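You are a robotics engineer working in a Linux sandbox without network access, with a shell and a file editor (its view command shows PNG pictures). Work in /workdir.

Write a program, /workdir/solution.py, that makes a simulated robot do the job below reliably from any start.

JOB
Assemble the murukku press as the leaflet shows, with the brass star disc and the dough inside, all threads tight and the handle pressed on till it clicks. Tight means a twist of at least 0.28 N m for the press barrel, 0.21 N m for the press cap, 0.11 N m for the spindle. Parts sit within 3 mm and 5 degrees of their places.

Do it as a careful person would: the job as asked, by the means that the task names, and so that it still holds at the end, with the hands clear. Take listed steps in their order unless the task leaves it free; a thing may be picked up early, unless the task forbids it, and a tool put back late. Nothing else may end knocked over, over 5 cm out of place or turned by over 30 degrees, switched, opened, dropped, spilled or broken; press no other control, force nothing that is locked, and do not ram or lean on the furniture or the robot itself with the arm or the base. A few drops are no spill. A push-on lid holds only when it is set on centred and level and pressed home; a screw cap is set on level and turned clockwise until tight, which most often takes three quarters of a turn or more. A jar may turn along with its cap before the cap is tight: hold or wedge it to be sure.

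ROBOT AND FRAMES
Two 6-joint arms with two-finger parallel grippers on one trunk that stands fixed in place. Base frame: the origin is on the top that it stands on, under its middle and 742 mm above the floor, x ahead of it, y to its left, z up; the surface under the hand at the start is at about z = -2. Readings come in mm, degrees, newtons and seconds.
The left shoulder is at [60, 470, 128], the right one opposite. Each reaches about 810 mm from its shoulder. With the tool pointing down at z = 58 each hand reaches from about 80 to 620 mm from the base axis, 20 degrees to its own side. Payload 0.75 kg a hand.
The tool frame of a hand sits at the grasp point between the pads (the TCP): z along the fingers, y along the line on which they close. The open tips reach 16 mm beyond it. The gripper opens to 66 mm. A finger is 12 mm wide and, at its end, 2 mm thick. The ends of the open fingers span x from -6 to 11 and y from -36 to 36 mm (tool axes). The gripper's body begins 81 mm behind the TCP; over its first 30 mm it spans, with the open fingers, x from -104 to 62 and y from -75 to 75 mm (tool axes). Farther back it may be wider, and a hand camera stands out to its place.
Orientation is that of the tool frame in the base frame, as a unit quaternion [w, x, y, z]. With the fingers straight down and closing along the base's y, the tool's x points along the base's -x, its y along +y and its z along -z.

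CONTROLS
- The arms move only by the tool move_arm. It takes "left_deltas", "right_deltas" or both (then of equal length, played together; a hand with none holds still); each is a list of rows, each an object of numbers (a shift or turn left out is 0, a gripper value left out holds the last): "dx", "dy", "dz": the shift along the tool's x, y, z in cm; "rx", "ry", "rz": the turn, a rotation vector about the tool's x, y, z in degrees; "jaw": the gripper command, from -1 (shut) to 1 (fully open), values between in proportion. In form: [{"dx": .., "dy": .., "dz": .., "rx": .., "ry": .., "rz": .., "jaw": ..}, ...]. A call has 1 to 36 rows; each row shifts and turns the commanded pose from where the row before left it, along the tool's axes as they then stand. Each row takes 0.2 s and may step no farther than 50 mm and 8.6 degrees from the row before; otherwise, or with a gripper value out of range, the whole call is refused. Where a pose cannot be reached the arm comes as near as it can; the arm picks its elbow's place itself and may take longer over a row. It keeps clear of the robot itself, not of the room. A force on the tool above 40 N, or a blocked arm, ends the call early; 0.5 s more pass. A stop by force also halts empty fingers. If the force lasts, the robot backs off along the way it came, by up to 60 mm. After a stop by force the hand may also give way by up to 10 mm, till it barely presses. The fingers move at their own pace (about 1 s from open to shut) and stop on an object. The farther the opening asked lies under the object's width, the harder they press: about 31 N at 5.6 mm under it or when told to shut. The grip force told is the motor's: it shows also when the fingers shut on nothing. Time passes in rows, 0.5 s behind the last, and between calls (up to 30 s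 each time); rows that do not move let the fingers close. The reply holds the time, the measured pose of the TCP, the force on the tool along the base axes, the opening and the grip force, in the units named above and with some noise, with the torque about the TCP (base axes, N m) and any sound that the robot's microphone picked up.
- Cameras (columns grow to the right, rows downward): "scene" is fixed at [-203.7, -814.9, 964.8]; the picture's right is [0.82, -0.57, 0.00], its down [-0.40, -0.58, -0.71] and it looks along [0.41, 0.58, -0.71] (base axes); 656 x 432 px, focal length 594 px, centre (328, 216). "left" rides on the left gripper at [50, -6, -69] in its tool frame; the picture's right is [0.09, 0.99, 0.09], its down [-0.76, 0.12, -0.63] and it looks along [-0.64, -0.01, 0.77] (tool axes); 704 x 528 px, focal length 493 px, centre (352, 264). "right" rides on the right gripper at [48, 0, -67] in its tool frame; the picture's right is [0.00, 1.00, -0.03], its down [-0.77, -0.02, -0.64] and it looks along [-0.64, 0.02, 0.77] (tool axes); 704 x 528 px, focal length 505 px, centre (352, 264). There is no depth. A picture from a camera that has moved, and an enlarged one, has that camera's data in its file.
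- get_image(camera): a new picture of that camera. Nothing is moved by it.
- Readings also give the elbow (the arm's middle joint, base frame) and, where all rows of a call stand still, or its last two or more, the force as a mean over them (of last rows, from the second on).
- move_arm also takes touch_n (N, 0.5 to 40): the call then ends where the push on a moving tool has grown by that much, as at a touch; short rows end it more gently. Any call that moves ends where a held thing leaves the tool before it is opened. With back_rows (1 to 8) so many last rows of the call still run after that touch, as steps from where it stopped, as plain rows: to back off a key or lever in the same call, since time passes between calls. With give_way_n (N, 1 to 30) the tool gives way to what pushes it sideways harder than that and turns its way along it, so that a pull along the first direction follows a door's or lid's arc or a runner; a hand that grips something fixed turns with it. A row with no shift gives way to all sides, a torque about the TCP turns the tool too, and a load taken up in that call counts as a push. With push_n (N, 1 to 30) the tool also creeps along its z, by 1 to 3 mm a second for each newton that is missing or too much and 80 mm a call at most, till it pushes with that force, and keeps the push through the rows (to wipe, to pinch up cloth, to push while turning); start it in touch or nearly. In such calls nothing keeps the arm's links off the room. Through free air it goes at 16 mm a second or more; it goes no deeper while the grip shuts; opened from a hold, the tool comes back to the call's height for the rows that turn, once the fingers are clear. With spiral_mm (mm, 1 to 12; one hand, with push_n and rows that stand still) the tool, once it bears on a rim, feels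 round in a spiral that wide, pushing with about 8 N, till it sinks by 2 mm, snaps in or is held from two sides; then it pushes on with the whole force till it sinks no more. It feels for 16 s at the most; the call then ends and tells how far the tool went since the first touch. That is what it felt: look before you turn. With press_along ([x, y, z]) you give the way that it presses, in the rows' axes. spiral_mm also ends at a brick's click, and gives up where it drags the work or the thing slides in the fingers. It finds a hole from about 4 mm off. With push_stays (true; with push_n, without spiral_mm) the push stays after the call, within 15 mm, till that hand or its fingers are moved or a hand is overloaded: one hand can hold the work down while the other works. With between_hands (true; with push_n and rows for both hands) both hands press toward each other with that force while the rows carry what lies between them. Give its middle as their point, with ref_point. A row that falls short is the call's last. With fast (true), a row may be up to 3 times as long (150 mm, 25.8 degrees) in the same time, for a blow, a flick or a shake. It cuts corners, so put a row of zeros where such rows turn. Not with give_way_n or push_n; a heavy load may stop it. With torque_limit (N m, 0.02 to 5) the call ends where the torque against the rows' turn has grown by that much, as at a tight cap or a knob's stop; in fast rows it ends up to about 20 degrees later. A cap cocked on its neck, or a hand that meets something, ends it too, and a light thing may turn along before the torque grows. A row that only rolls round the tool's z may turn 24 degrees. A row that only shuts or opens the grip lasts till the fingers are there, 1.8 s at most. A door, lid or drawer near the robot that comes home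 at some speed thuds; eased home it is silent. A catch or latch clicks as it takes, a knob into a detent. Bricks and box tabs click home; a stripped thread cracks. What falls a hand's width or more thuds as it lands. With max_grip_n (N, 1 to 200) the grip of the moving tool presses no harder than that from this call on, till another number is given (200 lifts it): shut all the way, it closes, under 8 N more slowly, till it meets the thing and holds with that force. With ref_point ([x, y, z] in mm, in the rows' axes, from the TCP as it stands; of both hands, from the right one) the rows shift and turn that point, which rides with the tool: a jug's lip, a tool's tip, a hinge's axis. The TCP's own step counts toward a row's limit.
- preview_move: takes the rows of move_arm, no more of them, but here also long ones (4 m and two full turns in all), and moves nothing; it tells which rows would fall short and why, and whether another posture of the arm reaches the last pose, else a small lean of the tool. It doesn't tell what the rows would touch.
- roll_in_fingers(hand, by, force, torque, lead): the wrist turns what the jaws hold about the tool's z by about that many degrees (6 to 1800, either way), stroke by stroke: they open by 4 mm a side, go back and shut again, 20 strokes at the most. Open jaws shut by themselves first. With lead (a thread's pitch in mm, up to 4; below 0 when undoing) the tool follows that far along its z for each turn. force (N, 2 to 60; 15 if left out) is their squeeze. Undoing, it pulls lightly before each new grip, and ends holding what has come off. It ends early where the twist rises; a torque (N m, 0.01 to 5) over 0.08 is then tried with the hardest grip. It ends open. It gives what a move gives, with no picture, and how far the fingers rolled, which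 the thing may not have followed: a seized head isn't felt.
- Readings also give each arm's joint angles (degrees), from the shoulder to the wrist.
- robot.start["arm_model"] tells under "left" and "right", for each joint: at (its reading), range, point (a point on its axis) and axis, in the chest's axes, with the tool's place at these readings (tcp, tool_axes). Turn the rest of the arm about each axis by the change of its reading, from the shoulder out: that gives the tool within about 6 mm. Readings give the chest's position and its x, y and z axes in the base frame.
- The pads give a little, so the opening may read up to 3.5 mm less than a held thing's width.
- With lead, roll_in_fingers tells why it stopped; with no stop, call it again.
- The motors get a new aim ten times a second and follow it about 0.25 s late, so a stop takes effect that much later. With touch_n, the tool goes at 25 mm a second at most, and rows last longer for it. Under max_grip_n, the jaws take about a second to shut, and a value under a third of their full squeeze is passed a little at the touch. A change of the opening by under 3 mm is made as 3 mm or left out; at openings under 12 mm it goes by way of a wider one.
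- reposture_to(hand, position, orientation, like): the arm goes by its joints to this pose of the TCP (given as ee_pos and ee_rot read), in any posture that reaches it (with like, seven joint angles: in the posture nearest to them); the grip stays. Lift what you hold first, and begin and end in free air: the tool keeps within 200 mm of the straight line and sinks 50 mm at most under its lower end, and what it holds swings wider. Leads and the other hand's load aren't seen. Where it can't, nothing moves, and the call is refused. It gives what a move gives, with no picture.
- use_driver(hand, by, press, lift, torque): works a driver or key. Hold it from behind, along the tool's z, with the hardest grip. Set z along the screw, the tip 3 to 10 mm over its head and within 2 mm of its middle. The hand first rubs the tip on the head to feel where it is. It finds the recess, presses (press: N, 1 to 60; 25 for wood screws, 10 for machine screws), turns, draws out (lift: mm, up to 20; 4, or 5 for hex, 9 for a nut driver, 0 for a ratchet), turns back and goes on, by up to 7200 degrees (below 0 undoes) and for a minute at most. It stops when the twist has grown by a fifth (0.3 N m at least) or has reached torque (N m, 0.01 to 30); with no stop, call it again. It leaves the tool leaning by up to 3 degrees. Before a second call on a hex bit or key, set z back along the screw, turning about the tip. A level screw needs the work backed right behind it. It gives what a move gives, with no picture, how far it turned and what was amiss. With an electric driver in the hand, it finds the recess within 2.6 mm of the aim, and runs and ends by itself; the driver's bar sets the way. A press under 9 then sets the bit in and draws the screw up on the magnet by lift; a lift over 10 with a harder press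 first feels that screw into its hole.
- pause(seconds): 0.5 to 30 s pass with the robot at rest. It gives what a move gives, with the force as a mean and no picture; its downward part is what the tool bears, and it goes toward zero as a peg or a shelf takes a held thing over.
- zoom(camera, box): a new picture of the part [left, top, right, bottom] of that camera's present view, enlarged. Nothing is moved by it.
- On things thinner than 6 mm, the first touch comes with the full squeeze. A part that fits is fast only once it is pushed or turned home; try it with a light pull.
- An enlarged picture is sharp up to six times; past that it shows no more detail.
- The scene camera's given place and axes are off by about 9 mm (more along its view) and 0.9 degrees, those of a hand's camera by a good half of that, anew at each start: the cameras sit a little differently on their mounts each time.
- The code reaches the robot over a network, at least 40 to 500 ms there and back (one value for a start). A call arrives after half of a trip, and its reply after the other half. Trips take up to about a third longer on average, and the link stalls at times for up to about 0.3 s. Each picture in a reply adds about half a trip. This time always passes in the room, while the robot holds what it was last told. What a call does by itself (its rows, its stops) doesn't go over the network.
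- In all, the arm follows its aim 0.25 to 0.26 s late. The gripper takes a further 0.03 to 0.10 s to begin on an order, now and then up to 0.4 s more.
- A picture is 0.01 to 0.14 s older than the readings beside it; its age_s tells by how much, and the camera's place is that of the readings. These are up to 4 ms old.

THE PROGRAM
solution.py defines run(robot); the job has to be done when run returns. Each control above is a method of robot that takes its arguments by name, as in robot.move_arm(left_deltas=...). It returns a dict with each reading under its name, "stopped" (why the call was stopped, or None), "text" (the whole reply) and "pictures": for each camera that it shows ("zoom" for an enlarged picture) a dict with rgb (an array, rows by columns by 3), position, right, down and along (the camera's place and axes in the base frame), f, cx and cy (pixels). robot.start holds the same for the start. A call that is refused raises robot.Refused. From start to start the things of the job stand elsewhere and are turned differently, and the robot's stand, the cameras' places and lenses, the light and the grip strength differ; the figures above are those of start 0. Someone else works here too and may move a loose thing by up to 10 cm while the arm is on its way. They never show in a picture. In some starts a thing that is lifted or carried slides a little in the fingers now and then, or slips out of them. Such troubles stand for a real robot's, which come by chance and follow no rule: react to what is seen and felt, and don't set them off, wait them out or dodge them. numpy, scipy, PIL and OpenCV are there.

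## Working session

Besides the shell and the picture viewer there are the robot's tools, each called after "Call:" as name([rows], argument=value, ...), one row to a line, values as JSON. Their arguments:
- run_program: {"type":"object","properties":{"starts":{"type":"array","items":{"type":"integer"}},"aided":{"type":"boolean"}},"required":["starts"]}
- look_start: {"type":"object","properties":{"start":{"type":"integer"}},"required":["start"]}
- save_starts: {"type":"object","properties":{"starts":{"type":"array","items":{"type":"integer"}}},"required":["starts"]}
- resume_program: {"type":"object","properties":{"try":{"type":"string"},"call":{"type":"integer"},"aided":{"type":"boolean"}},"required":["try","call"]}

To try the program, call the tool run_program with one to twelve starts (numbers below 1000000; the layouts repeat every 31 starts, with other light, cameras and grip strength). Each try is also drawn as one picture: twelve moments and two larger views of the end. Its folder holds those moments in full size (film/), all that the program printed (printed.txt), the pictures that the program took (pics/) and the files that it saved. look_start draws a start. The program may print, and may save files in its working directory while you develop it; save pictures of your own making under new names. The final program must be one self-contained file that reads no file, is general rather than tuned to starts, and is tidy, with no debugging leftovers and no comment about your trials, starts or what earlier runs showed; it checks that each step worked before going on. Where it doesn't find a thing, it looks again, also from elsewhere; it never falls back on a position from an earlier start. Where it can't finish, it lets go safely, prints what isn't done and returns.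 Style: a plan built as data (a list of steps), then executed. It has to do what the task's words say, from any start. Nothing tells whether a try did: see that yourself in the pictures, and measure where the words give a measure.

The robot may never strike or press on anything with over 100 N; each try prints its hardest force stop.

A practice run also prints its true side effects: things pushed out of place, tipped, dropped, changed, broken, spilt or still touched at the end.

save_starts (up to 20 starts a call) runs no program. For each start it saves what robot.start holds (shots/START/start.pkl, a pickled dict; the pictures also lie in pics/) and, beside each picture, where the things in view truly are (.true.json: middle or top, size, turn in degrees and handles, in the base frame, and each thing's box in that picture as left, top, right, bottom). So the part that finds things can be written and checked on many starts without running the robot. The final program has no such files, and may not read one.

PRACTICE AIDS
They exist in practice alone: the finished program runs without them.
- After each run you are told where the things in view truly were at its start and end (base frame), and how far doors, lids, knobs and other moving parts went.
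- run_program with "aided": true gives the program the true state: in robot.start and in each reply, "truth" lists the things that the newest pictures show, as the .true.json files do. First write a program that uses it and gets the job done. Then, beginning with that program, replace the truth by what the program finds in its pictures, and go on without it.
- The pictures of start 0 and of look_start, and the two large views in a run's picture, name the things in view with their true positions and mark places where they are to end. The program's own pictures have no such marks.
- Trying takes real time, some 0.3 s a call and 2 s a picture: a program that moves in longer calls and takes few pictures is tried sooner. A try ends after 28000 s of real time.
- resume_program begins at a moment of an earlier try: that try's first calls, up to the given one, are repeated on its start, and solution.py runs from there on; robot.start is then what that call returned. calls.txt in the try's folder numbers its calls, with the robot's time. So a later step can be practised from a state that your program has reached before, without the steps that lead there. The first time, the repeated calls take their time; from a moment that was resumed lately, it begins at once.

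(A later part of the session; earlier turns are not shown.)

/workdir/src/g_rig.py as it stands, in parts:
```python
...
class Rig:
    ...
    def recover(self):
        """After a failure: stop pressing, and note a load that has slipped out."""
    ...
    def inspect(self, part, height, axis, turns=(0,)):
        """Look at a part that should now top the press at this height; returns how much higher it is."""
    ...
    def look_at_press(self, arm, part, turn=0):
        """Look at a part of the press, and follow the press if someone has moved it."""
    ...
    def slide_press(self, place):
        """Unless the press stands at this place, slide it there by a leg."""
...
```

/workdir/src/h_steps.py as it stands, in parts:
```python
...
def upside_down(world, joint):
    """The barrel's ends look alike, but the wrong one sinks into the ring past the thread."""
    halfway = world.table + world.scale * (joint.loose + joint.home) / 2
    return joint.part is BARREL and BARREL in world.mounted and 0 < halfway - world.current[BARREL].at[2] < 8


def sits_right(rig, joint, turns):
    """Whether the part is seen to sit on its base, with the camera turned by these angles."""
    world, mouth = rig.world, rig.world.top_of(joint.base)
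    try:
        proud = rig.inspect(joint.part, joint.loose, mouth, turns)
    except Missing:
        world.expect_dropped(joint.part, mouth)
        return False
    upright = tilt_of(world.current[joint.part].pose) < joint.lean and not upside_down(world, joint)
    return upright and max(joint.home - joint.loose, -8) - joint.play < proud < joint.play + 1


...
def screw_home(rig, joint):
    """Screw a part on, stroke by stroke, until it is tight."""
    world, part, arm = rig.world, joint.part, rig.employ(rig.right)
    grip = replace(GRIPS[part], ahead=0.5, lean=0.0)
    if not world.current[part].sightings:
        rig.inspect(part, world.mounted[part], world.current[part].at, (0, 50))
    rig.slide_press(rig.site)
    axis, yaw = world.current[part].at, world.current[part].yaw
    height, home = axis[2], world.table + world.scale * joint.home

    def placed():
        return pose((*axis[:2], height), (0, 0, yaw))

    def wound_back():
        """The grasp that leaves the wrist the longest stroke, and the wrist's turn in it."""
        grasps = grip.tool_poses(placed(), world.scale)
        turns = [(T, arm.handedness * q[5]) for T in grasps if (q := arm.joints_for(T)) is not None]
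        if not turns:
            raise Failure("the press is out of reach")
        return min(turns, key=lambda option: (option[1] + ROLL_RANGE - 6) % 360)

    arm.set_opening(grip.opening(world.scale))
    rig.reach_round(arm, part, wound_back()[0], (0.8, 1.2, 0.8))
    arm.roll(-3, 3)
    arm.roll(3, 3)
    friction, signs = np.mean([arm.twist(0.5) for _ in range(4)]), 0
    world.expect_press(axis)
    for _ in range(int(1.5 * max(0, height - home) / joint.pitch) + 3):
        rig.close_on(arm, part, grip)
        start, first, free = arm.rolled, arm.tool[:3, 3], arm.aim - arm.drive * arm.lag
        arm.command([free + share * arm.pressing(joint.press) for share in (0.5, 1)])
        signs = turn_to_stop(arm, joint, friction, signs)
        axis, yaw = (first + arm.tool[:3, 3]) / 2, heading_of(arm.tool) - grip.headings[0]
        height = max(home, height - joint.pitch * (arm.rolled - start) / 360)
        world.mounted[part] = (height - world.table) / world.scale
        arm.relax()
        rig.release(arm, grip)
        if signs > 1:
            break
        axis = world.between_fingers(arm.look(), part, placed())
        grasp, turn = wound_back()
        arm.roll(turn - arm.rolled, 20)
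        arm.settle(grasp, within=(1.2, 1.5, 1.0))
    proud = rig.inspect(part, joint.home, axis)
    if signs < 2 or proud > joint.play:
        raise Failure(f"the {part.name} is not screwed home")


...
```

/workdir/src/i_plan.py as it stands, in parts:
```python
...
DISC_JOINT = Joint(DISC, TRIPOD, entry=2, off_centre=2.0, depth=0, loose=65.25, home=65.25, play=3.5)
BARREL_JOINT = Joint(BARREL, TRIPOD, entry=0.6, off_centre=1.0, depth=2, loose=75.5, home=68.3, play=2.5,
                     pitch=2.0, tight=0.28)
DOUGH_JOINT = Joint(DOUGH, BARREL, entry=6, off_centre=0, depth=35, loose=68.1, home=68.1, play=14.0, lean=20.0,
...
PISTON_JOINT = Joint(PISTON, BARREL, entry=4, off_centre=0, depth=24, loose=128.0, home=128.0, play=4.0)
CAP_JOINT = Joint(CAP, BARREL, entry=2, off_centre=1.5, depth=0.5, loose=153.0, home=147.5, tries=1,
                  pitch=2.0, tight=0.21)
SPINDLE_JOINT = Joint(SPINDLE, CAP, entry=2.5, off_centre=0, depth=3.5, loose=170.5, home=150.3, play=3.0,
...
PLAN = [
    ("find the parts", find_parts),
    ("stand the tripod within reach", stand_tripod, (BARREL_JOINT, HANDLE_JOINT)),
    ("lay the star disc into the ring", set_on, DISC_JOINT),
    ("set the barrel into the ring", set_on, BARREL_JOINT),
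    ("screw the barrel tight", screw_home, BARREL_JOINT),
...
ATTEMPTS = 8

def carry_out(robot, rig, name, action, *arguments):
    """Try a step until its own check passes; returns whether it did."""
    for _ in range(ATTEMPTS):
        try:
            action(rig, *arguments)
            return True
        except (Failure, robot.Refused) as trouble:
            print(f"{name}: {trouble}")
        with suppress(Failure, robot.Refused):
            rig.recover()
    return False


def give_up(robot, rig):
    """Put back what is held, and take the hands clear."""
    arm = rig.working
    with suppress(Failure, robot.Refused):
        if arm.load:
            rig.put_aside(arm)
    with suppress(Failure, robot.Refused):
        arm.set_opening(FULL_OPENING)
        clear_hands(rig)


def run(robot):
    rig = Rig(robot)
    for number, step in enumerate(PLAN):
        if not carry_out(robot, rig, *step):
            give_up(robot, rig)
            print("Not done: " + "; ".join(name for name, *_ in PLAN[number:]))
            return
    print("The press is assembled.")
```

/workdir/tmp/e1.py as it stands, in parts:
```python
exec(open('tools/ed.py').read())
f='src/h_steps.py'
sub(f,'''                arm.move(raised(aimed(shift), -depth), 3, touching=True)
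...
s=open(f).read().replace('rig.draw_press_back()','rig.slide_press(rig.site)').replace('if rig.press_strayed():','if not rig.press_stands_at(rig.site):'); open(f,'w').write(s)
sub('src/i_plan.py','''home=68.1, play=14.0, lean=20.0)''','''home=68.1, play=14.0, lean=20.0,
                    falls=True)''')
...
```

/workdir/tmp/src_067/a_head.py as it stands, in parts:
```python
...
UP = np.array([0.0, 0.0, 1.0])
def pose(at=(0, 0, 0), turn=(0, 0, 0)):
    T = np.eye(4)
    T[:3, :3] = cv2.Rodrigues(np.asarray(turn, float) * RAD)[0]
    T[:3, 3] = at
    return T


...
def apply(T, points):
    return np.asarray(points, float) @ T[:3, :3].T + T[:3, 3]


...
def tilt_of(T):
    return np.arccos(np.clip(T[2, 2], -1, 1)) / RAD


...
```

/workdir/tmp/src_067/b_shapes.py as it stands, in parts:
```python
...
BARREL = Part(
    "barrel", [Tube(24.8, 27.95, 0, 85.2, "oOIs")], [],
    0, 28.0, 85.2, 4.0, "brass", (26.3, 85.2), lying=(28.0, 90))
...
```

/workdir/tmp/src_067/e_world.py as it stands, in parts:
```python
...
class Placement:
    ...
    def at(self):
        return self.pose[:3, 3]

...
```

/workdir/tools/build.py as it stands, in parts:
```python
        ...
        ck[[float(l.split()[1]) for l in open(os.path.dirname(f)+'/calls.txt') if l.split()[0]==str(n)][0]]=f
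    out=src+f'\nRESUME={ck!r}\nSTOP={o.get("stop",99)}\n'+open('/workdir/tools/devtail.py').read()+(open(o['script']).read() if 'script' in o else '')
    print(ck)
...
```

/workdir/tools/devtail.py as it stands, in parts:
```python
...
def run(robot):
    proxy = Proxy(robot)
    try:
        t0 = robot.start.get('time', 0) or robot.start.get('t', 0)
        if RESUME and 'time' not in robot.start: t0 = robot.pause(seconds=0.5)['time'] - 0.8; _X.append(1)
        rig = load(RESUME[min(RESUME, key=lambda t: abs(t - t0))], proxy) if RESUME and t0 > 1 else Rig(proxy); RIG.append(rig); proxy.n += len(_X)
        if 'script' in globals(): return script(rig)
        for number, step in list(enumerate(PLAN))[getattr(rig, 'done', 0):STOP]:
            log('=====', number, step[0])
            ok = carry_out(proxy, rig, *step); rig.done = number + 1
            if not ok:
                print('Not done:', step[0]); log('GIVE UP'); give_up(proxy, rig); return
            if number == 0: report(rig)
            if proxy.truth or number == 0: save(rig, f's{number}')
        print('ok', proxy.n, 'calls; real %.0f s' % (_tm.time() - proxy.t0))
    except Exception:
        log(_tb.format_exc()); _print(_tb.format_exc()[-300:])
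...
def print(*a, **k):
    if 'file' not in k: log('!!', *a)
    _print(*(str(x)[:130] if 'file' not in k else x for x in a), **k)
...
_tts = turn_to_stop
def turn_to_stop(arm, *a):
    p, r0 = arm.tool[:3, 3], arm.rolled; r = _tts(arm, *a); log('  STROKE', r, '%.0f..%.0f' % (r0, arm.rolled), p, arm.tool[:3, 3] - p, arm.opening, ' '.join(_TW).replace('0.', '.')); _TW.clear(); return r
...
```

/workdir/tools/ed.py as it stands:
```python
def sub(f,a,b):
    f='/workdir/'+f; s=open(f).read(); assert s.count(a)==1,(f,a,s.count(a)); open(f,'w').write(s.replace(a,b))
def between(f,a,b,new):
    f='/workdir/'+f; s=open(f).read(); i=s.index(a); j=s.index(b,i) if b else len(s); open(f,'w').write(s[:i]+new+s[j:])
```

View /workdir/tmp/m.png

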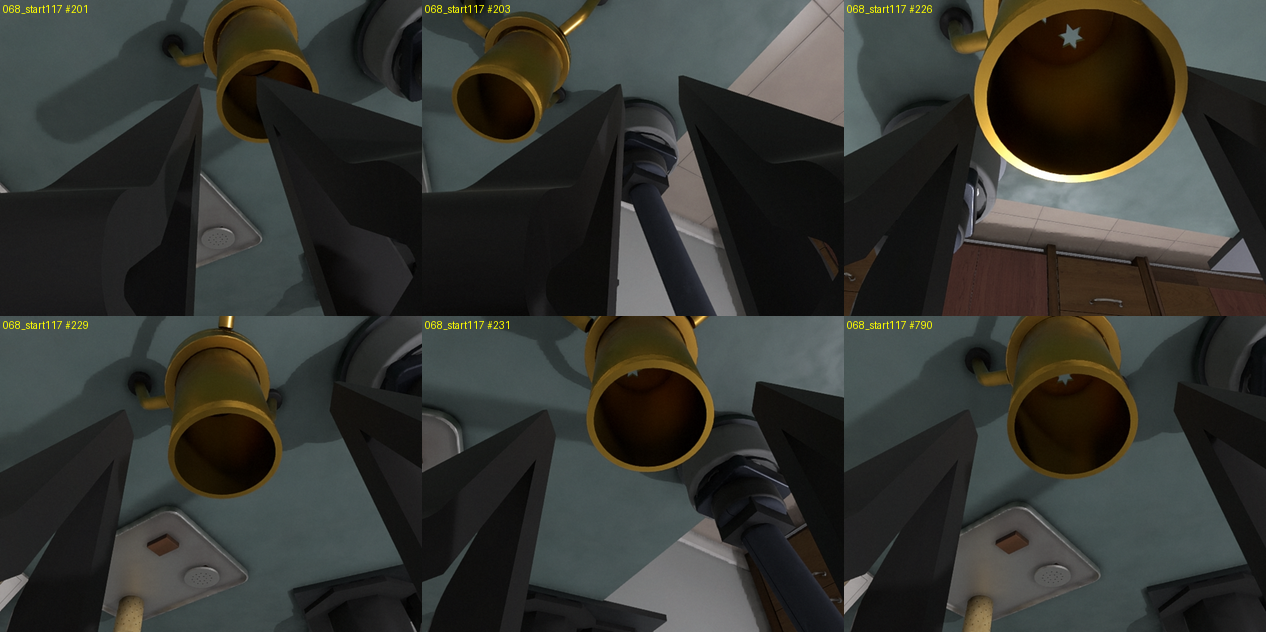

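```bash
cd /workdir && cat tools/insp.py; for r in 051 057 061 062 068; do python tools/insp.py $r; done 2>&1 | cut -c1-260
```

```text
import re,glob,sys,numpy as np
from collections import defaultdict
D=defaultdict(list)
for f in sorted(g for p in sys.argv[1:] for g in glob.glob(f'/workdir/runs/{p}*/log.txt')):
    step=None
    for l in open(f):
        if l.startswith('====='): step=int(l.split()[1])
        m=re.search(r'INSPECT (.*?) proud (\S+) tilt (\S+) .*moved \[\s*(\S+)\s+(\S+?)\s*\]',l)
        if m: D[step,m[1]].append((float(m[2]),float(m[3]),np.hypot(float(m[4]),float(m[5])),f.split('/')[-2]))
for k,v in sorted(D.items()):
    p=np.array([x[0] for x in v]);t=np.array([x[1] for x in v]);d=np.array([x[2] for x in v]);o=np.argsort(p)
    print(k,len(v),'proud med %.1f'%np.median(p),'lo',[(v[i][0],v[i][3][1:3]+v[i][3][9:]) for i in o[:2]],'hi',[(v[i][0],v[i][3][1:3]+'_'+v[i][3][9:]) for i in o[-4:]],'tilt',np.sort(t)[-2:],'moved med %.1f'%np.median(d),np.sort(d)[-3:].round(1))
(1, 'tripod') 12 proud med -0.5 lo [(-1.46, '5143'), (-0.66, '5146')] hi [(-0.34, '51_47'), (-0.22, '51_40'), (-0.11, '51_48'), (0.28, '51_39')] tilt [0.3 0.3] moved med 3.3 [4.1 4.4 7.4]
(2, 'star disc') 12 proud med 1.0 lo [(0.21, '5143'), (0.87, '5141')] hi [(1.13, '51_47'), (1.21, '51_48'), (1.26, '51_39'), (1.38, '51_40')] tilt [1.3 1.6] moved med 1.3 [1.6 1.7 1.9]
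(3, 'barrel') 14 proud med 0.5 lo [(-1.97, '5143'), (-0.57, '5145')] hi [(0.8, '51_50'), (0.9, '51_47'), (2.61, '51_42'), (3.12, '51_42')] tilt [0.7 0.8] moved med 0.9 [1.2 1.7 2.1]
(4, 'barrel') 12 proud med 0.8 lo [(0.18, '5143'), (0.5, '5141')] hi [(1.0, '51_40'), (1.04, '51_49'), (1.22, '51_48'), (1.25, '51_39')] tilt [0.4 0.5] moved med 0.6 [1.1 1.3 8.5]
(5, 'dough') 12 proud med 1.8 lo [(0.93, '5142'), (0.98, '5149')] hi [(2.76, '51_40'), (3.01, '51_47'), (3.22, '51_46'), (6.99, '51_41')] tilt [6.4 7.5] moved med 2.5 [3.8 4.5 6.1]
(6, 'piston') 11 proud med 0.5 lo [(-0.09, '5143'), (0.4, '5142')] hi [(0.66, '51_46'), (0.67, '51_39'), (0.7, '51_48'), (0.73, '51_47')] tilt [0.3 0.6] moved med 0.7 [0.8 0.8 1. ]
(7, 'cap') 15 proud med 0.7 lo [(-1.21, '5150'), (-0.9, '5143')] hi [(2.18, '51_47'), (2.26, '51_47'), (2.32, '51_42'), (2.63, '51_47')] tilt [0.7 0.7] moved med 1.0 [1.6 1.6 2.5]
(8, 'cap') 11 proud med 0.3 lo [(-0.65, '5143'), (-0.42, '5150')] hi [(0.52, '51_39'), (0.56, '51_48'), (0.85, '51_40'), (1.09, '51_47')] tilt [0.7 0.8] moved med 0.8 [0.9 1.3 2.3]
(9, 'spindle') 11 proud med -1.1 lo [(-5.11, '5143'), (-4.83, '5148')] hi [(-0.06, '51_49'), (0.25, '51_50'), (0.95, '51_47'), (2.58, '51_45')] tilt [0.5 1.6] moved med 0.9 [1.4 2.3 4.5]
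(10, 'spindle') 10 proud med 0.4 lo [(-1.91, '5143'), (-0.96, '5141')] hi [(0.72, '51_49'), (0.9, '51_42'), (0.98, '51_45'), (1.47, '51_47')] tilt [0.7 0.9] moved med 1.3 [2.2 3.3 5.2]
(11, 'handle') 10 proud med 1.1 lo [(-1.5, '5140'), (-1.33, '5143')] hi [(1.3, '51_42'), (1.4, '51_46'), (1.61, '51_49'), (1.98, '51_39')] tilt [2.2 2.4] moved med 0.6 [0.7 1.  1.2]
(12, 'handle') 10 proud med 0.9 lo [(-1.6, '5150'), (-1.1, '5143')] hi [(1.37, '51_46'), (1.46, '51_42'), (1.53, '51_49'), (2.01, '51_39')] tilt [2.1 2.4] moved med 0.4 [0.7 0.8 1. ]
(1, 'tripod') 12 proud med -0.3 lo [(-1.17, '5763'), (-1.16, '5761')] hi [(-0.05, '57_66'), (0.12, '57_70'), (0.16, '57_57'), (0.27, '57_65')] tilt [0.3 0.3] moved med 1.9 [3.2 3.6 3.6]
(2, 'star disc') 12 proud med 1.2 lo [(0.64, '5764'), (0.71, '5763')] hi [(1.28, '57_70'), (1.32, '57_60'), (1.46, '57_69'), (1.76, '57_53')] tilt [0.8 1.7] moved med 0.9 [1.4 1.6 1.9]
(3, 'barrel') 14 proud med -0.3 lo [(-6.29, '5761'), (-1.33, '5767')] hi [(0.58, '57_64'), (0.64, '57_68'), (0.67, '57_66'), (1.01, '57_57')] tilt [13.8 15. ] moved med 1.1 [1.9 2.  2.9]
(4, 'barrel') 19 proud med 0.5 lo [(0.09, '5767'), (0.16, '5761')] hi [(1.0, '57_60'), (1.05, '57_53'), (1.24, '57_69'), (1.43, '57_57')] tilt [0.4 0.5] moved med 0.5 [1.2 1.3 1.8]
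(5, 'dough') 11 proud med 1.6 lo [(0.8, '5767'), (1.16, '5770')] hi [(2.46, '57_66'), (2.67, '57_64'), (2.74, '57_69'), (2.79, '57_60')] tilt [2.7 8.1] moved med 2.5 [3.1 3.5 6. ]
(6, 'piston') 11 proud med 0.5 lo [(0.13, '5767'), (0.17, '5769')] hi [(0.63, '57_57'), (0.66, '57_70'), (0.71, '57_65'), (0.93, '57_53')] tilt [0.3 0.4] moved med 0.7 [1.1 1.2 1.2]
(7, 'cap') 11 proud med -0.0 lo [(-0.66, '5768'), (-0.42, '5767')] hi [(0.31, '57_63'), (0.4, '57_69'), (0.41, '57_64'), (0.7, '57_57')] tilt [0.6 0.7] moved med 0.6 [0.8 1.  1. ]
(8, 'cap') 11 proud med -0.0 lo [(-1.27, '5763'), (-0.48, '5768')] hi [(0.31, '57_69'), (0.32, '57_57'), (0.54, '57_60'), (0.57, '57_53')] tilt [0.7 0.7] moved med 0.6 [0.8 0.8 1.1]
(9, 'spindle') 11 proud med -1.3 lo [(-5.6, '5764'), (-5.36, '5760')] hi [(-0.28, '57_69'), (0.23, '57_66'), (0.47, '57_57'), (1.03, '57_53')] tilt [0.3 0.6] moved med 0.7 [1.4 1.8 4.4]
(10, 'spindle') 11 proud med 0.6 lo [(-1.27, '5760'), (-0.83, '5765')] hi [(0.89, '57_63'), (0.9, '57_66'), (0.97, '57_70'), (1.42, '57_53')] tilt [0.5 0.5] moved med 0.4 [0.5 0.9 1.7]
(11, 'handle') 11 proud med 1.1 lo [(-1.0, '5769'), (-0.77, '5765')] hi [(1.25, '57_70'), (1.46, '57_53'), (1.54, '57_68'), (1.59, '57_67')] tilt [2.2 2.3] moved med 0.6 [0.8 0.8 0.8]
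(12, 'handle') 11 proud med 1.4 lo [(-1.32, '5765'), (-1.19, '5760')] hi [(1.42, '57_66'), (1.48, '57_70'), (1.57, '57_53'), (1.61, '57_68')] tilt [2.4 2.6] moved med 0.6 [0.8 1.  1. ]
(1, 'tripod') 8 proud med -0.6 lo [(-0.88, '6174'), (-0.65, '6181')] hi [(-0.49, '61_75'), (-0.37, '61_76'), (-0.12, '61_84'), (-0.03, '61_79')] tilt [0.3 0.4] moved med 2.4 [2.9 3.7 4.8]
(2, 'star disc') 8 proud med 0.9 lo [(0.58, '6174'), (0.69, '6181')] hi [(0.94, '61_84'), (0.96, '61_82'), (1.07, '61_75'), (1.64, '61_79')] tilt [0.8 1.4] moved med 0.7 [1.  1.3 1.7]
(3, 'barrel') 9 proud med -0.7 lo [(-7.16, '6183'), (-6.96, '6183')] hi [(-0.27, '61_82'), (0.22, '61_84'), (0.73, '61_75'), (0.95, '61_83')] tilt [0.7 0.8] moved med 0.9 [1.  1.  1.5]
(4, 'barrel') 7 proud med 0.7 lo [(0.19, '6183'), (0.45, '6174')] hi [(0.73, '61_79'), (0.85, '61_75'), (0.88, '61_76'), (0.99, '61_84')] tilt [0.3 0.6] moved med 0.9 [1.1 1.2 1.5]
(5, 'dough') 7 proud med 1.1 lo [(0.79, '6174'), (0.84, '6175')] hi [(1.15, '61_79'), (8.35, '61_76'), (13.97, '61_83'), (18.54, '61_83')] tilt [1.2 3. ] moved med 2.0 [4.2 8.5 9.5]
(6, 'piston') 6 proud med 0.4 lo [(0.17, '6182'), (0.36, '6176')] hi [(0.37, '61_74'), (0.42, '61_83'), (0.61, '61_79'), (0.73, '61_75')] tilt [0.3 0.5] moved med 0.6 [0.6 0.6 0.8]
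(7, 'cap') 6 proud med 0.2 lo [(-0.64, '6174'), (0.14, '6176')] hi [(0.2, '61_82'), (0.3, '61_79'), (1.04, '61_75'), (1.67, '61_83')] tilt [0.5 0.5] moved med 0.7 [0.9 1.4 1.6]
(8, 'cap') 6 proud med -0.1 lo [(-0.83, '6179'), (-0.73, '6175')] hi [(-0.14, '61_76'), (0.0, '61_74'), (0.39, '61_82'), (0.46, '61_83')] tilt [0.7 0.8] moved med 0.8 [0.9 1.  1.2]
(9, 'spindle') 5 proud med -2.8 lo [(-4.52, '6183'), (-3.74, '6174')] hi [(-3.74, '61_74'), (-2.77, '61_82'), (-0.92, '61_75'), (1.17, '61_79')] tilt [0.4 0.4] moved med 0.3 [0.3 0.8 1.1]
(10, 'spindle') 5 proud med 0.8 lo [(0.76, '6174'), (0.82, '6175')] hi [(0.82, '61_75'), (0.85, '61_82'), (0.93, '61_79'), (1.03, '61_83')] tilt [0.7 0.7] moved med 0.5 [0.5 1.  1.4]
(11, 'handle') 5 proud med 1.4 lo [(1.03, '6182'), (1.38, '6179')] hi [(1.38, '61_79'), (1.39, '61_74'), (1.47, '61_75'), (2.56, '61_83')] tilt [1.8 2.2] moved med 0.6 [0.6 1.1 1.4]
(12, 'handle') 5 proud med 1.4 lo [(0.6, '6183'), (1.15, '6182')] hi [(1.15, '61_82'), (1.35, '61_75'), (1.59, '61_79'), (2.05, '61_74')] tilt [1.5 1.9] moved med 0.8 [0.8 0.9 1.1]
(1, 'tripod') 12 proud med -0.3 lo [(-1.36, '6292'), (-1.06, '6294')] hi [(-0.08, '62_84'), (-0.08, '62_95'), (0.23, '62_88'), (0.3, '62_87')] tilt [0.5 0.5] moved med 2.8 [4.2 4.4 6.3]
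(2, 'star disc') 12 proud med 1.1 lo [(0.3, '6294'), (0.68, '6286')] hi [(1.48, '62_84'), (1.52, '62_88'), (1.66, '62_87'), (1.78, '62_95')] tilt [1.1 1.1] moved med 1.2 [1.5 1.6 1.7]
(3, 'barrel') 12 proud med -0.2 lo [(-1.54, '6294'), (-1.42, '6289')] hi [(0.48, '62_84'), (0.69, '62_85'), (0.94, '62_92'), (1.02, '62_88')] tilt [0.7 0.7] moved med 0.6 [0.9 1.2 1.5]
(4, 'barrel') 12 proud med 0.8 lo [(0.2, '6294'), (0.49, '6292')] hi [(1.06, '62_88'), (1.16, '62_85'), (1.17, '62_87'), (1.18, '62_95')] tilt [0.3 0.4] moved med 0.9 [1.7 1.9 2.3]
(5, 'dough') 20 proud med 14.0 lo [(0.33, '6286'), (0.39, '6289')] hi [(18.65, '62_87'), (19.62, '62_93'), (19.69, '62_93'), (24.12, '62_93')] tilt [2.5 2.7] moved med 4.5 [6.7 8.8 9.3]
(6, 'piston') 12 proud med 0.4 lo [(-0.12, '6294'), (0.06, '6293')] hi [(0.56, '62_88'), (0.62, '62_85'), (0.66, '62_87'), (0.83, '62_95')] tilt [0.4 0.5] moved med 0.5 [0.8 0.8 0.9]
(7, 'cap') 12 proud med 0.4 lo [(-0.55, '6294'), (-0.54, '6289')] hi [(0.85, '62_86'), (1.02, '62_92'), (1.22, '62_85'), (1.51, '62_88')] tilt [0.5 0.7] moved med 0.6 [1.2 1.2 1.3]
(8, 'cap') 12 proud med 0.0 lo [(-0.86, '6294'), (-0.72, '6289')] hi [(0.18, '62_87'), (0.23, '62_85'), (0.27, '62_90'), (0.62, '62_91')] tilt [0.6 0.8] moved med 0.7 [0.8 0.9 0.9]
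(9, 'spindle') 12 proud med -3.6 lo [(-5.89, '6291'), (-5.66, '6295')] hi [(0.04, '62_88'), (0.6, '62_84'), (0.75, '62_85'), (1.87, '62_90')] tilt [0.4 0.5] moved med 0.6 [0.9 1.6 5.3]
(10, 'spindle') 14 proud med 0.6 lo [(-0.87, '6288'), (-0.77, '6293')] hi [(0.83, '62_85'), (0.88, '62_89'), (1.02, '62_91'), (1.22, '62_95')] tilt [0.6 0.6] moved med 0.9 [ 3.9 11.9 34.3]
(11, 'handle') 12 proud med 1.3 lo [(-0.83, '6288'), (-0.77, '6294')] hi [(1.41, '62_87'), (1.62, '62_89'), (1.68, '62_95'), (1.77, '62_84')] tilt [1.9 2.1] moved med 0.4 [0.5 0.6 1. ]
(12, 'handle') 12 proud med 1.2 lo [(-1.08, '6288'), (0.12, '6293')] hi [(1.64, '62_87'), (1.71, '62_89'), (1.73, '62_95'), (1.85, '62_84')] tilt [2.  2.1] moved med 0.6 [0.9 0.9 1. ]
(1, 'tripod') 10 proud med -0.4 lo [(-0.73, '68112'), (-0.65, '68109')] hi [(-0.38, '68_113'), (-0.35, '68_117'), (-0.28, '68_110'), (0.05, '68_116')] tilt [0.3 0.3] moved med 3.0 [3.2 4.4 5.2]
(2, 'star disc') 9 proud med 0.9 lo [(0.75, '68112'), (0.81, '68109')] hi [(1.11, '68_117'), (1.33, '68_115'), (1.46, '68_116'), (1.81, '68_113')] tilt [0.8 0.8] moved med 0.8 [1.6 1.6 1.7]
(3, 'barrel') 9 proud med 0.3 lo [(-1.1, '68112'), (-0.86, '68110')] hi [(0.49, '68_109'), (0.67, '68_116'), (0.8, '68_117'), (0.97, '68_114')] tilt [1.5 2.4] moved med 0.5 [0.8 1.1 1.4]
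(4, 'barrel') 17 proud med 0.7 lo [(-6.93, '68117'), (-0.08, '68112')] hi [(0.94, '68_113'), (0.97, '68_117'), (0.98, '68_116'), (1.14, '68_115')] tilt [0.2 0.3] moved med 0.6 [2.  3.1 6. ]
(5, 'dough') 8 proud med 2.7 lo [(0.75, '68110'), (2.54, '68112')] hi [(2.68, '68_114'), (2.99, '68_113'), (3.02, '68_109'), (8.57, '68_115')] tilt [2.  6.9] moved med 1.6 [2.5 2.9 8.4]
(6, 'piston') 8 proud med 0.4 lo [(-0.01, '68112'), (0.21, '68109')] hi [(0.45, '68_110'), (0.48, '68_116'), (0.63, '68_115'), (0.68, '68_108')] tilt [0.3 0.3] moved med 0.6 [0.8 0.8 1.1]
(7, 'cap') 6 proud med 0.5 lo [(-0.94, '68112'), (-0.13, '68110')] hi [(0.13, '68_113'), (0.86, '68_108'), (0.93, '68_114'), (1.26, '68_109')] tilt [0.4 0.4] moved med 0.4 [0.6 0.7 0.8]
(8, 'cap') 6 proud med -0.2 lo [(-1.48, '68114'), (-0.43, '68112')] hi [(-0.29, '68_110'), (-0.2, '68_109'), (0.04, '68_108'), (0.05, '68_113')] tilt [0.5 0.6] moved med 0.5 [0.5 0.6 0.6]
(9, 'spindle') 6 proud med -0.7 lo [(-5.29, '68114'), (-2.79, '68113')] hi [(-0.89, '68_108'), (-0.58, '68_112'), (0.11, '68_109'), (0.99, '68_110')] tilt [0.3 0.4] moved med 0.5 [0.8 1.1 1.6]
(10, 'spindle') 6 proud med 0.3 lo [(-1.91, '68112'), (-1.28, '68108')] hi [(0.22, '68_114'), (0.32, '68_110'), (0.39, '68_113'), (0.56, '68_109')] tilt [0.4 0.4] moved med 0.9 [0.9 1.  1.5]
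(11, 'handle') 4 proud med 1.4 lo [(-0.59, '68108'), (1.3, '68109')] hi [(-0.59, '68_108'), (1.3, '68_109'), (1.45, '68_114'), (1.51, '68_110')] tilt [1.7 1.8] moved med 0.6 [0.4 0.7 0.8]
(12, 'handle') 4 proud med 1.5 lo [(-1.1, '68108'), (1.24, '68109')] hi [(-1.1, '68_108'), (1.24, '68_109'), (1.76, '68_114'), (1.79, '68_110')] tilt [1.4 1.9] moved med 0.4 [0.2 0.5 0.7]
```

```bash
cd /workdir && cat src/e_world.py; sed -n 1,60p src/a_head.py
```

```text
# --------------------------------------------------------------------- world

PICTURE_SLACK = np.array([0.3, 0.3, 0.3, 0.06, 0.06, 0.06])     # what the arm's model leaves unexplained
SIGHTING_SLACK = np.array([0.2, 0.3, 0.3, 0.003])               # model errors: height, tilts, size
LAID_OUT, SEATED, LOOSE, ASKEW = (0.5, 0.1), (0.8, 0.3), (4, 4), (15, 20)   # slack of a part's height and lean
MOVED_COST = 50.0
SIGHT = 420.0       # farther from the camera, a part cannot be told from clutter
CELL = 4.0


@dataclass(eq=False)
class Placement:
    """A part during a time in which it stays put."""
    part: Part
    pose: np.ndarray
    rest: float             # expected height above the table
    slack: tuple            # how far its height and its lean may be from that
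    sightings: list = field(default_factory=list)

    @property
    def at(self):
        return self.pose[:3, 3]

    @property
    def yaw(self):
        return bearing(self.pose[:3, 0])

    @property
    def toppled(self):
        return bool(self.part.lying) and tilt_of(self.pose) > TOPPLED

    @property
    def upward(self):
        """The direction on the part that should point up."""
        axis = self.pose[:3, 2]
        return apply(pose(turn=self.part.lying[1] * unit(np.cross(axis, UP))), axis) if self.toppled else axis


class World:
    """Estimates the parts' poses, their scale, the table's height and the arms' errors together."""

    def __init__(self, arms):
        self.arms = arms
        self.table, self.scale = -4.0, 1.0
        self.placements = []
        self.current = {}
        self.mounted = {}                   # the parts of the press, and their heights at scale 1
        self.fixtures = np.zeros((0, 3))    # points on other things that stand in the way
        self.cost = 0.0

    def expect(self, part, T, rest, slack):
        """Begin a new placement of the part."""
        self.current[part] = Placement(part, T, rest, slack)
        self.placements = [p for p in self.placements if p.sightings or p in self.current.values()]
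        self.placements.append(self.current[part])
        return self.current[part]

    def expect_press(self, axis):
        """The press has been handled, and stands near this point now."""
        for part, height in self.mounted.items():
            rest, topmost = self.scale * height, part is list(self.mounted)[-1]
            placed = pose((*axis[:2], self.table + rest), (0, 0, self.current[part].yaw))
            self.expect(part, placed, rest, LOOSE if topmost else SEATED)

    def forget(self, part):
        self.mounted.pop(part, None)
        self.current.pop(part, None)

    def expect_dropped(self, part, point):
        """The part has fallen to the table from this point."""
        self.forget(part)
        self.expect(part, pose((*point[:2], self.table)), 0.0, ASKEW)

    def slack_once_moved(self, part):
        if part not in self.current:
            return LAID_OUT
        return max(self.current[part].slack, SEATED if part in self.mounted else LOOSE)

    def top_of(self, part):
        return apply(self.current[part].pose, self.scale * part.height * UP)

    def headroom(self, berth, but=None, floor=-1000.0):
        """A function that tells how far some points are above the floor and all things within berth."""
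        def cells(points):
            return tuple(np.clip(np.round(points[:, :2] / CELL) + 200, 0, 399).astype(int).T)

        things = np.concatenate([self.fixtures] + [
            apply(placement.pose @ spun(turn), self.scale * part.cloud)
            for part, placement in self.current.items() if part is not but
            for turn in ((0, 40, 80) if part is TRIPOD and not placement.sightings else (0,))])
        tops = np.full((400, 400), floor)
        np.maximum.at(tops, cells(things), things[:, 2])
        tops = cv2.dilate(tops, cv2.getStructuringElement(cv2.MORPH_ELLIPSE, [2 * round(berth / CELL) + 1] * 2))
        return lambda points: np.min(points[:, 2] - tops[cells(points)])

    def hider(self, picture, part):
        """A test for the points that the other parts hide in the picture."""
        def hidden(points):
            covered = np.zeros(len(points), bool)
            for other in self.current.values():
                if other.part is not part:
                    into = np.diag([1 / self.scale] * 3 + [1]) @ inverse(other.pose)
                    covered |= other.part.hides(apply(into, points), apply(into, picture.eye))
            return covered
        return hidden

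    def spot(self, picture, part, guess, radius, expected=False):
        """The part's sighting within radius of guess, or None.

        A part that is expected there may also be in shade, mostly hidden, higher, lower or tilted.
        """
        hidden, best, shape, guesses = self.hider(picture, part), None, part, [guess]
        if expected:
            shape = part if part.colour == "steel" else replace(part, colour="any")
            guesses += [raised(guess, height) for height in (5, -5, 10)]
            guesses += [nudged(guess, np.r_[0, 0, 0, 11 * toward(a)]) for a in range(0, 360, 60)]
        places = (place for T in guesses
                  for place in likely_places(picture, shape, T, self.scale, radius, 1 if radius <= 30 else 6, hidden))
        for place in places:
            for farther in (0, -0.04, 0.04, -0.08, 0.08):
                start = pose(farther * (place[:3, 3] + part.height * UP - picture.eye)) @ place
                fits = [fit_part(picture, part, start, self.scale, (10, 10, 10, 2, 2, 10), hidden, within)
                        for within in ((4, 1) if expected and not farther else (4,))]
                fit = max(fits, key=lambda fit: fit.quality if fit else 0)
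                in_view = fit.in_view / (max(0.5, fit.exposed) if expected else 1) if fit else 0
                enough = 0.35 if expected and fit and fit.quality > SURE_FIT else 0.55
                if in_view > enough and (best is None or fit.quality > best.quality):
                    best = fit
                if in_view < 0.45 or not 0.45 < fit.quality < SURE_FIT:
                    break
            if expected and best and best.quality > SURE_FIT:
                break
        return best if best and best.quality > GOOD_FIT - part.faint else None

    def discover(self, picture, part):
        """A full sighting of the part anywhere apart from the others, which begins a new placement; or None."""
        known = self.current.get(part)
        others = [other.at for other in self.current.values() if other is not known]
        stances = [(known.rest if known and not known.toppled else part.rest, 0)]
        if known and part.lying and part not in self.mounted:
            stances.append((self.scale * part.lying[0] + 2, part.lying[1]))
        for rest, tilt in stances:
            sighting = self.spot(picture, part, pose((300, 0, self.table + rest), (0, tilt, 0)), 510)
            if sighting and min(sighting.in_view, sighting.quality) > 0.7:
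                at = sighting.pose[:3, 3]
                apart = tilt or all(np.linalg.norm(at - other) > 25 for other in others)
                if apart and np.linalg.norm(at - picture.eye) < SIGHT:
                    self.expect(part, sighting.pose, rest, self.slack_once_moved(part))
                    return sighting
        return None

    def track(self, picture, part, top):
        """Where the part's top has been nudged to from where it last was, if enough of the part shows."""
        placed = pose(top - self.top_of(part)) @ self.current[part].pose
        fit = fit_outline(picture, lambda eye: part.outline(eye, True), placed, self.scale,
                          (2, 2, 0.1, 0.05, 0.05, 0.05), (12, 8, 5, 3, 2.5), self.hider(picture, part))
        plain = fit is not None and len(fit.points) > 30 and fit.quality > 0.7 - part.faint / 2
        return top + (fit.pose - placed)[:3, 3] * (1, 1, 0) if plain else top

    def between_fingers(self, picture, part, guess):
        """Where an upright part stands between the open fingers, within a few mm of guess."""
        fit = fit_part(picture, part, guess, self.scale, (3, 3, 1.5, 0.05, 0.05, 5))
        if not fit or fit.quality < 0.6:
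            raise Failure(f"the {part.name} no longer stands between the fingers")
        return fit.pose[:3, 3]

    def misses(self, picture, part):
        """Whether the picture shows the part's place without the part."""
        fit = fit_outline(picture, lambda eye: part.outline(eye, True), self.current[part].pose, self.scale,
                          (2, 2, 2, 1, 1, 1), (12, 8, 5, 3.5), self.hider(picture, part))
        return fit is not None and len(fit.points) > 30 and fit.quality < 0.45

    def observe(self, picture, wanted, within=np.inf):
        """Find the wanted parts anywhere, and known ones within a distance near their places; returns those seen."""
        sightings = {}
        for part in PARTS:
            known = self.current.get(part)
            if known and (any(sighting.picture is picture for sighting in known.sightings)
                          or part not in wanted and np.linalg.norm(self.top_of(part) - picture.eye) > within):
                continue
            sighting = known and self.spot(picture, part, known.pose, 30, part in wanted)
            if not sighting and part in wanted:
                sighting = self.discover(picture, part)
            if sighting:
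                sightings[part] = sighting
        picture.shed()
        self.record(sightings)
        return sightings

    def record(self, sightings):
        """Take in one picture's sightings; one that contradicts the rest marks a moved part."""
        for part, sighting in sightings.items():
            self.current[part].sightings.append(sighting)
        allowed, suspects = self.cost + MOVED_COST + 10 * len(sightings), list(sightings)
        while suspects and self.adjust() > allowed:
            part = min(suspects, key=self.cost_without_newest)
            suspects.remove(part)
            old = self.current[part]
            new = self.expect(part, sightings[part].pose, old.rest, self.slack_once_moved(part))
            new.sightings.append(old.sightings.pop())
            if not suspects:
                self.adjust()

    def cost_without_newest(self, part):
        sightings = self.current[part].sightings
        newest = sightings.pop()
        cost = self.adjust()
        sightings.append(newest)
        return cost

    def adjust(self):
        """Bundle adjustment over all sightings; returns the remaining cost."""
        pictures = list(dict.fromkeys(s.picture for p in self.placements for s in p.sightings))
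        slots, size = {}, 2
        for owner in [*self.arms, *self.placements, *pictures]:
            width = len(ERROR_SPREAD) if isinstance(owner, Arm) else 6
            slots[owner] = np.arange(size, size + width)
            size += width
        for _ in range(8):
            normal, pull, cost = np.zeros((size, size)), np.zeros(size), 0.0
            for columns, jacobian, miss in self.conditions(slots, pictures):
                normal[np.ix_(columns, columns)] += jacobian.T @ jacobian
                pull[columns] += jacobian.T @ miss
                cost += miss @ miss
            step = np.linalg.solve(normal + 1e-4 * np.eye(size), pull)
            self.table += step[0]
            self.scale += step[1]
            for arm in self.arms:
                arm.errors = arm.errors + step[slots[arm]]
            for placement in self.placements:
                placement.pose = nudged(placement.pose, step[slots[placement]])
            for picture in pictures:
                picture.slack = picture.slack + step[slots[picture]]
            self.cost = cost - step @ pull
            if step @ pull < 0.5:
                break
        for picture in pictures:
            picture.camera = nudged(picture.arm.camera_at(picture.q)[0], picture.slack)
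        return self.cost

    def conditions(self, slots, pictures):
        """Weighted linear conditions (columns, jacobian, miss) on a step of all unknowns."""
        def prior(columns, miss, spread):
            return columns, np.diag(1 / np.asarray(spread, float)), np.asarray(miss) / spread

        yield prior([0, 1], [-4 - self.table, 1 - self.scale], (6, 0.06))
        for arm in self.arms:
            yield prior(slots[arm], -arm.errors, ERROR_SPREAD)
        camera_steps = {}
        for picture in pictures:
            camera, camera_steps[picture] = picture.arm.camera_at(picture.q)
            picture.camera = nudged(camera, picture.slack)
            yield prior(slots[picture], -picture.slack, PICTURE_SLACK)
        for placement in self.placements:
            own = slots[placement]
            height, lean = placement.slack
            lean = max(lean, 1.0) if placement.part is SPINDLE else lean
            yield prior(own[3:], np.cross(placement.upward, UP) / RAD, (lean, lean, 30))
            gap = self.table + placement.rest - placement.at[2]
            yield [0, own[2]], np.array([[-1.0, 1.0]]) / height, np.array([gap]) / height
            for sighting in placement.sightings:
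                picture = sighting.picture
                by_part, by_camera, by_scale, miss = self.edge_conditions(placement, sighting)
                yield (np.r_[own, slots[picture], slots[picture.arm], 1],
                       np.c_[by_part, by_camera, by_camera @ camera_steps[picture], by_scale], miss)

    def edge_conditions(self, placement, sighting):
        """A sighting's edges boiled down to seven conditions, allowing for model errors."""
        picture, root = sighting.picture, np.sqrt(sighting.weights)[:, None]
        points = self.facing_like(placement, sighting)
        miss = ((sighting.uv - picture.project(points)) * sighting.normals).sum(1) * root[:, 0]
        rate = picture.edge_gradient(points, sighting.normals) * root

        def about(origin):
            return np.c_[rate, np.cross(points - origin, rate) * RAD, ((points - origin) * rate).sum(1)]

        by_part, by_camera, central = about(placement.at), -about(picture.eye), about(points.mean(0))
        basis = np.linalg.qr(central)[0].T
        errors = basis @ central[:, [2, 3, 4, 6]] * SIGHTING_SLACK
        whiten = np.linalg.solve(np.linalg.cholesky(np.eye(7) + errors @ errors.T), basis)
        return whiten @ by_part[:, :6], whiten @ by_camera[:, :6], whiten @ by_part[:, 6] / self.scale, whiten @ miss

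    def facing_like(self, placement, sighting):
        """The sighting's points on the placed part, turned by its symmetry to face as they did."""
        turn = bearing(placement.pose[:3, :3].T @ sighting.pose[:3, 0])
        if placement.part.period:
            turn -= wrapped(turn, placement.part.period)
        return apply(placement.pose @ spun(turn), self.scale * sighting.points)
"""Assemble the murukku press.

The hand cameras find the parts by fitting edge models to their pictures. The
same fits calibrate the arms, whose readings are off by millimetres and degrees.
Lengths are in mm, angles in degrees, poses are 4 x 4 matrices in the base frame.
"""
import re
from contextlib import suppress
from copy import copy
from dataclasses import dataclass, field, replace
from functools import cached_property
from itertools import product

import cv2
import numpy as np
from scipy.spatial.transform import Rotation


class Failure(Exception):
    """A step did not work."""


class Stopped(Failure):
    """The robot ended a move early."""


class Missing(Failure):
    """A part is not where it was looked for."""


# ------------------------------------------------------------------ geometry

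RAD = np.pi / 180
UP = np.array([0.0, 0.0, 1.0])


def pose(at=(0, 0, 0), turn=(0, 0, 0)):
    T = np.eye(4)
    T[:3, :3] = cv2.Rodrigues(np.asarray(turn, float) * RAD)[0]
    T[:3, 3] = at
    return T


def pose_from_axes(at, axes):
    u, _, v = np.linalg.svd(np.array(axes, float).T)
    T = pose(at)
    T[:3, :3] = u @ v
    return T


def inverse(T):
    return np.linalg.inv(T)


def apply(T, points):
    return np.asarray(points, float) @ T[:3, :3].T + T[:3, 3]


def nudged(T, step):
    """T shifted by step[:3] and turned about its own origin by step[3:]."""
```

```bash
cd /workdir && cat tools/ed.py && python - <<'E'
exec(open('tools/ed.py').read())
sub('src/a_head.py','''    """A part is not where it was looked for."""
''','''    """A part is not where it was looked for."""


class Undone(Failure):
    """The step before has to be done again."""
''')
sub('src/h_steps.py','''    """The barrel's ends look alike, but the wrong one sinks into the ring past the thread."""
    halfway = world.table + world.scale * (joint.loose + joint.home) / 2
    return joint.part is BARREL and BARREL in world.mounted and 0 < halfway - world.current[BARREL].at[2] < 8
''','''    """A toppled barrel's ends look alike, but the wrong one sinks into the ring past the thread."""
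    halfway = world.table + world.scale * (joint.loose + joint.home) / 2
    sunk = joint.part is BARREL and BARREL in world.mounted and 0 < halfway - world.current[BARREL].at[2] < 8
    return sunk and any(placement.part is BARREL and placement.toppled for placement in world.placements)
''')
sub('src/h_steps.py','''    upright = tilt_of(world.current[joint.part].pose) < joint.lean and not upside_down(world, joint)
    return upright and max(joint.home - joint.loose, -8) - joint.play < proud < joint.play + 1
''','''    lowest = (joint.home - joint.loose) / 2 if joint.pitch else -joint.play
    return tilt_of(world.current[joint.part].pose) < joint.lean and lowest < proud < joint.play + 1
''')
sub('src/h_steps.py','''def turn_to_stop(arm''','''def make_sure_of(rig, part):
    """Look at the part that tops the press, unless it has been seen since it was last handled."""
    world = rig.world
    try:
        if not world.current[part].sightings:
            rig.inspect(part, world.mounted[part], world.current[part].at, (0, 50))
    except Missing as trouble:
        raise Undone(f"the {part.name} has come off") from trouble


def turn_to_stop(arm''')
sub('src/h_steps.py','''    if not world.current[part].sightings:
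        rig.inspect(part, world.mounted[part], world.current[part].at, (0, 50))
    rig.slide_press(rig.site)
    axis, yaw = world.current[part].at, world.current[part].yaw
    height, home = axis[2], world.table + world.scale * joint.home

    def placed():
        return pose((*axis[:2], height), (0, 0, yaw))
''','''    make_sure_of(rig, part)
    rig.slide_press(rig.site)
    seen, home = world.current[part], world.table + world.scale * joint.home
    axis, yaw, turns_left = apply(seen.pose, world.scale * grip.level * UP), seen.yaw, (seen.at[2] - home) / joint.pitch

    def placed():
        return pose((*axis[:2], home + joint.pitch * max(0, turns_left)), (0, 0, yaw))
''')
sub('src/h_steps.py','''int(1.5 * max(0, height - home) / joint.pitch) + 3''','''int(1.5 * max(0, turns_left)) + 3''')
sub('src/h_steps.py','''        height = max(home, height - joint.pitch * (arm.rolled - start) / 360)
        world.mounted[part] = (height - world.table) / world.scale
''','''        turns_left -= (arm.rolled - start) / 360
        world.mounted[part] = (placed()[2, 3] - world.table) / world.scale
''')
sub('src/h_steps.py','''    if signs < 2 or proud > joint.play:
''','''    if signs < 2 and turns_left < -1.8:
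        raise Undone(f"the {part.name} has missed its thread")
    if signs < 2 or proud > joint.play:
''')
sub('src/h_steps.py','''    if not world.current[part].sightings:
        rig.look_at_press(arm, part)
    top = world''','''    make_sure_of(rig, part)
    top = world''')
sub('src/i_plan.py','''home=68.3, play=2.5,
''','''home=68.3, play=2.5, lean=1.3,
''')
sub('src/i_plan.py','''home=147.5, tries=1,
''','''home=147.5, lean=2.0, tries=1,
''')
between('src/i_plan.py','def carry_out','def give_up','''def carry_out(robot, rig, number):
    """Try a step until its own check passes; returns whether it did."""
    name, action, *arguments = PLAN[number]
    for _ in range(ATTEMPTS):
        try:
            action(rig, *arguments)
            return True
        except (Failure, robot.Refused) as trouble:
            print(f"{name}: {trouble}")
            with suppress(Failure, robot.Refused):
                rig.recover()
            if isinstance(trouble, Undone) and not carry_out(robot, rig, number - 1):
                break
    return False


''')
sub('src/i_plan.py','''    for number, step in enumerate(PLAN):
        if not carry_out(robot, rig, *step):''','''    for number in range(len(PLAN)):
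        if not carry_out(robot, rig, number):''')
sub('tools/devtail.py','carry_out(proxy, rig, *step)','carry_out(proxy, rig, number)')
E
tail -45 src/i_plan.py; grep -n "carry_out" dev/*.py | head
```

```text
def sub(f,a,b):
    f='/workdir/'+f; s=open(f).read(); assert s.count(a)==1,(f,a,s.count(a)); open(f,'w').write(s.replace(a,b))
def between(f,a,b,new):
    f='/workdir/'+f; s=open(f).read(); i=s.index(a); j=s.index(b,i) if b else len(s); open(f,'w').write(s[:i]+new+s[j:])
    ("screw the cap tight", screw_home, CAP_JOINT),
    ("set the spindle into the cap", set_on, SPINDLE_JOINT),
    ("screw the spindle tight", screw_home, SPINDLE_JOINT),
    ("set the handle on the spindle", set_on, HANDLE_JOINT),
    ("press the handle on till it clicks", press_home, HANDLE_JOINT),
    ("take the hands clear", clear_hands),
]
ATTEMPTS = 8


def carry_out(robot, rig, number):
    """Try a step until its own check passes; returns whether it did."""
    name, action, *arguments = PLAN[number]
    for _ in range(ATTEMPTS):
        try:
            action(rig, *arguments)
            return True
        except (Failure, robot.Refused) as trouble:
            print(f"{name}: {trouble}")
            with suppress(Failure, robot.Refused):
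                rig.recover()
            if isinstance(trouble, Undone) and not carry_out(robot, rig, number - 1):
                break
    return False


def give_up(robot, rig):
    """Put back what is held, and take the hands clear."""
    arm = rig.working
    with suppress(Failure, robot.Refused):
        if arm.load:
            rig.put_aside(arm)
    with suppress(Failure, robot.Refused):
        arm.set_opening(FULL_OPENING)
        clear_hands(rig)


def run(robot):
    rig = Rig(robot)
    for number in range(len(PLAN)):
        if not carry_out(robot, rig, number):
            give_up(robot, rig)
            print("Not done: " + "; ".join(name for name, *_ in PLAN[number:]))
            return
    print("The press is assembled.")
dev/tight.py:6:        carry_out(rig.left.robot, rig, 'screw', screw_home, SPINDLE_JOINT)
```

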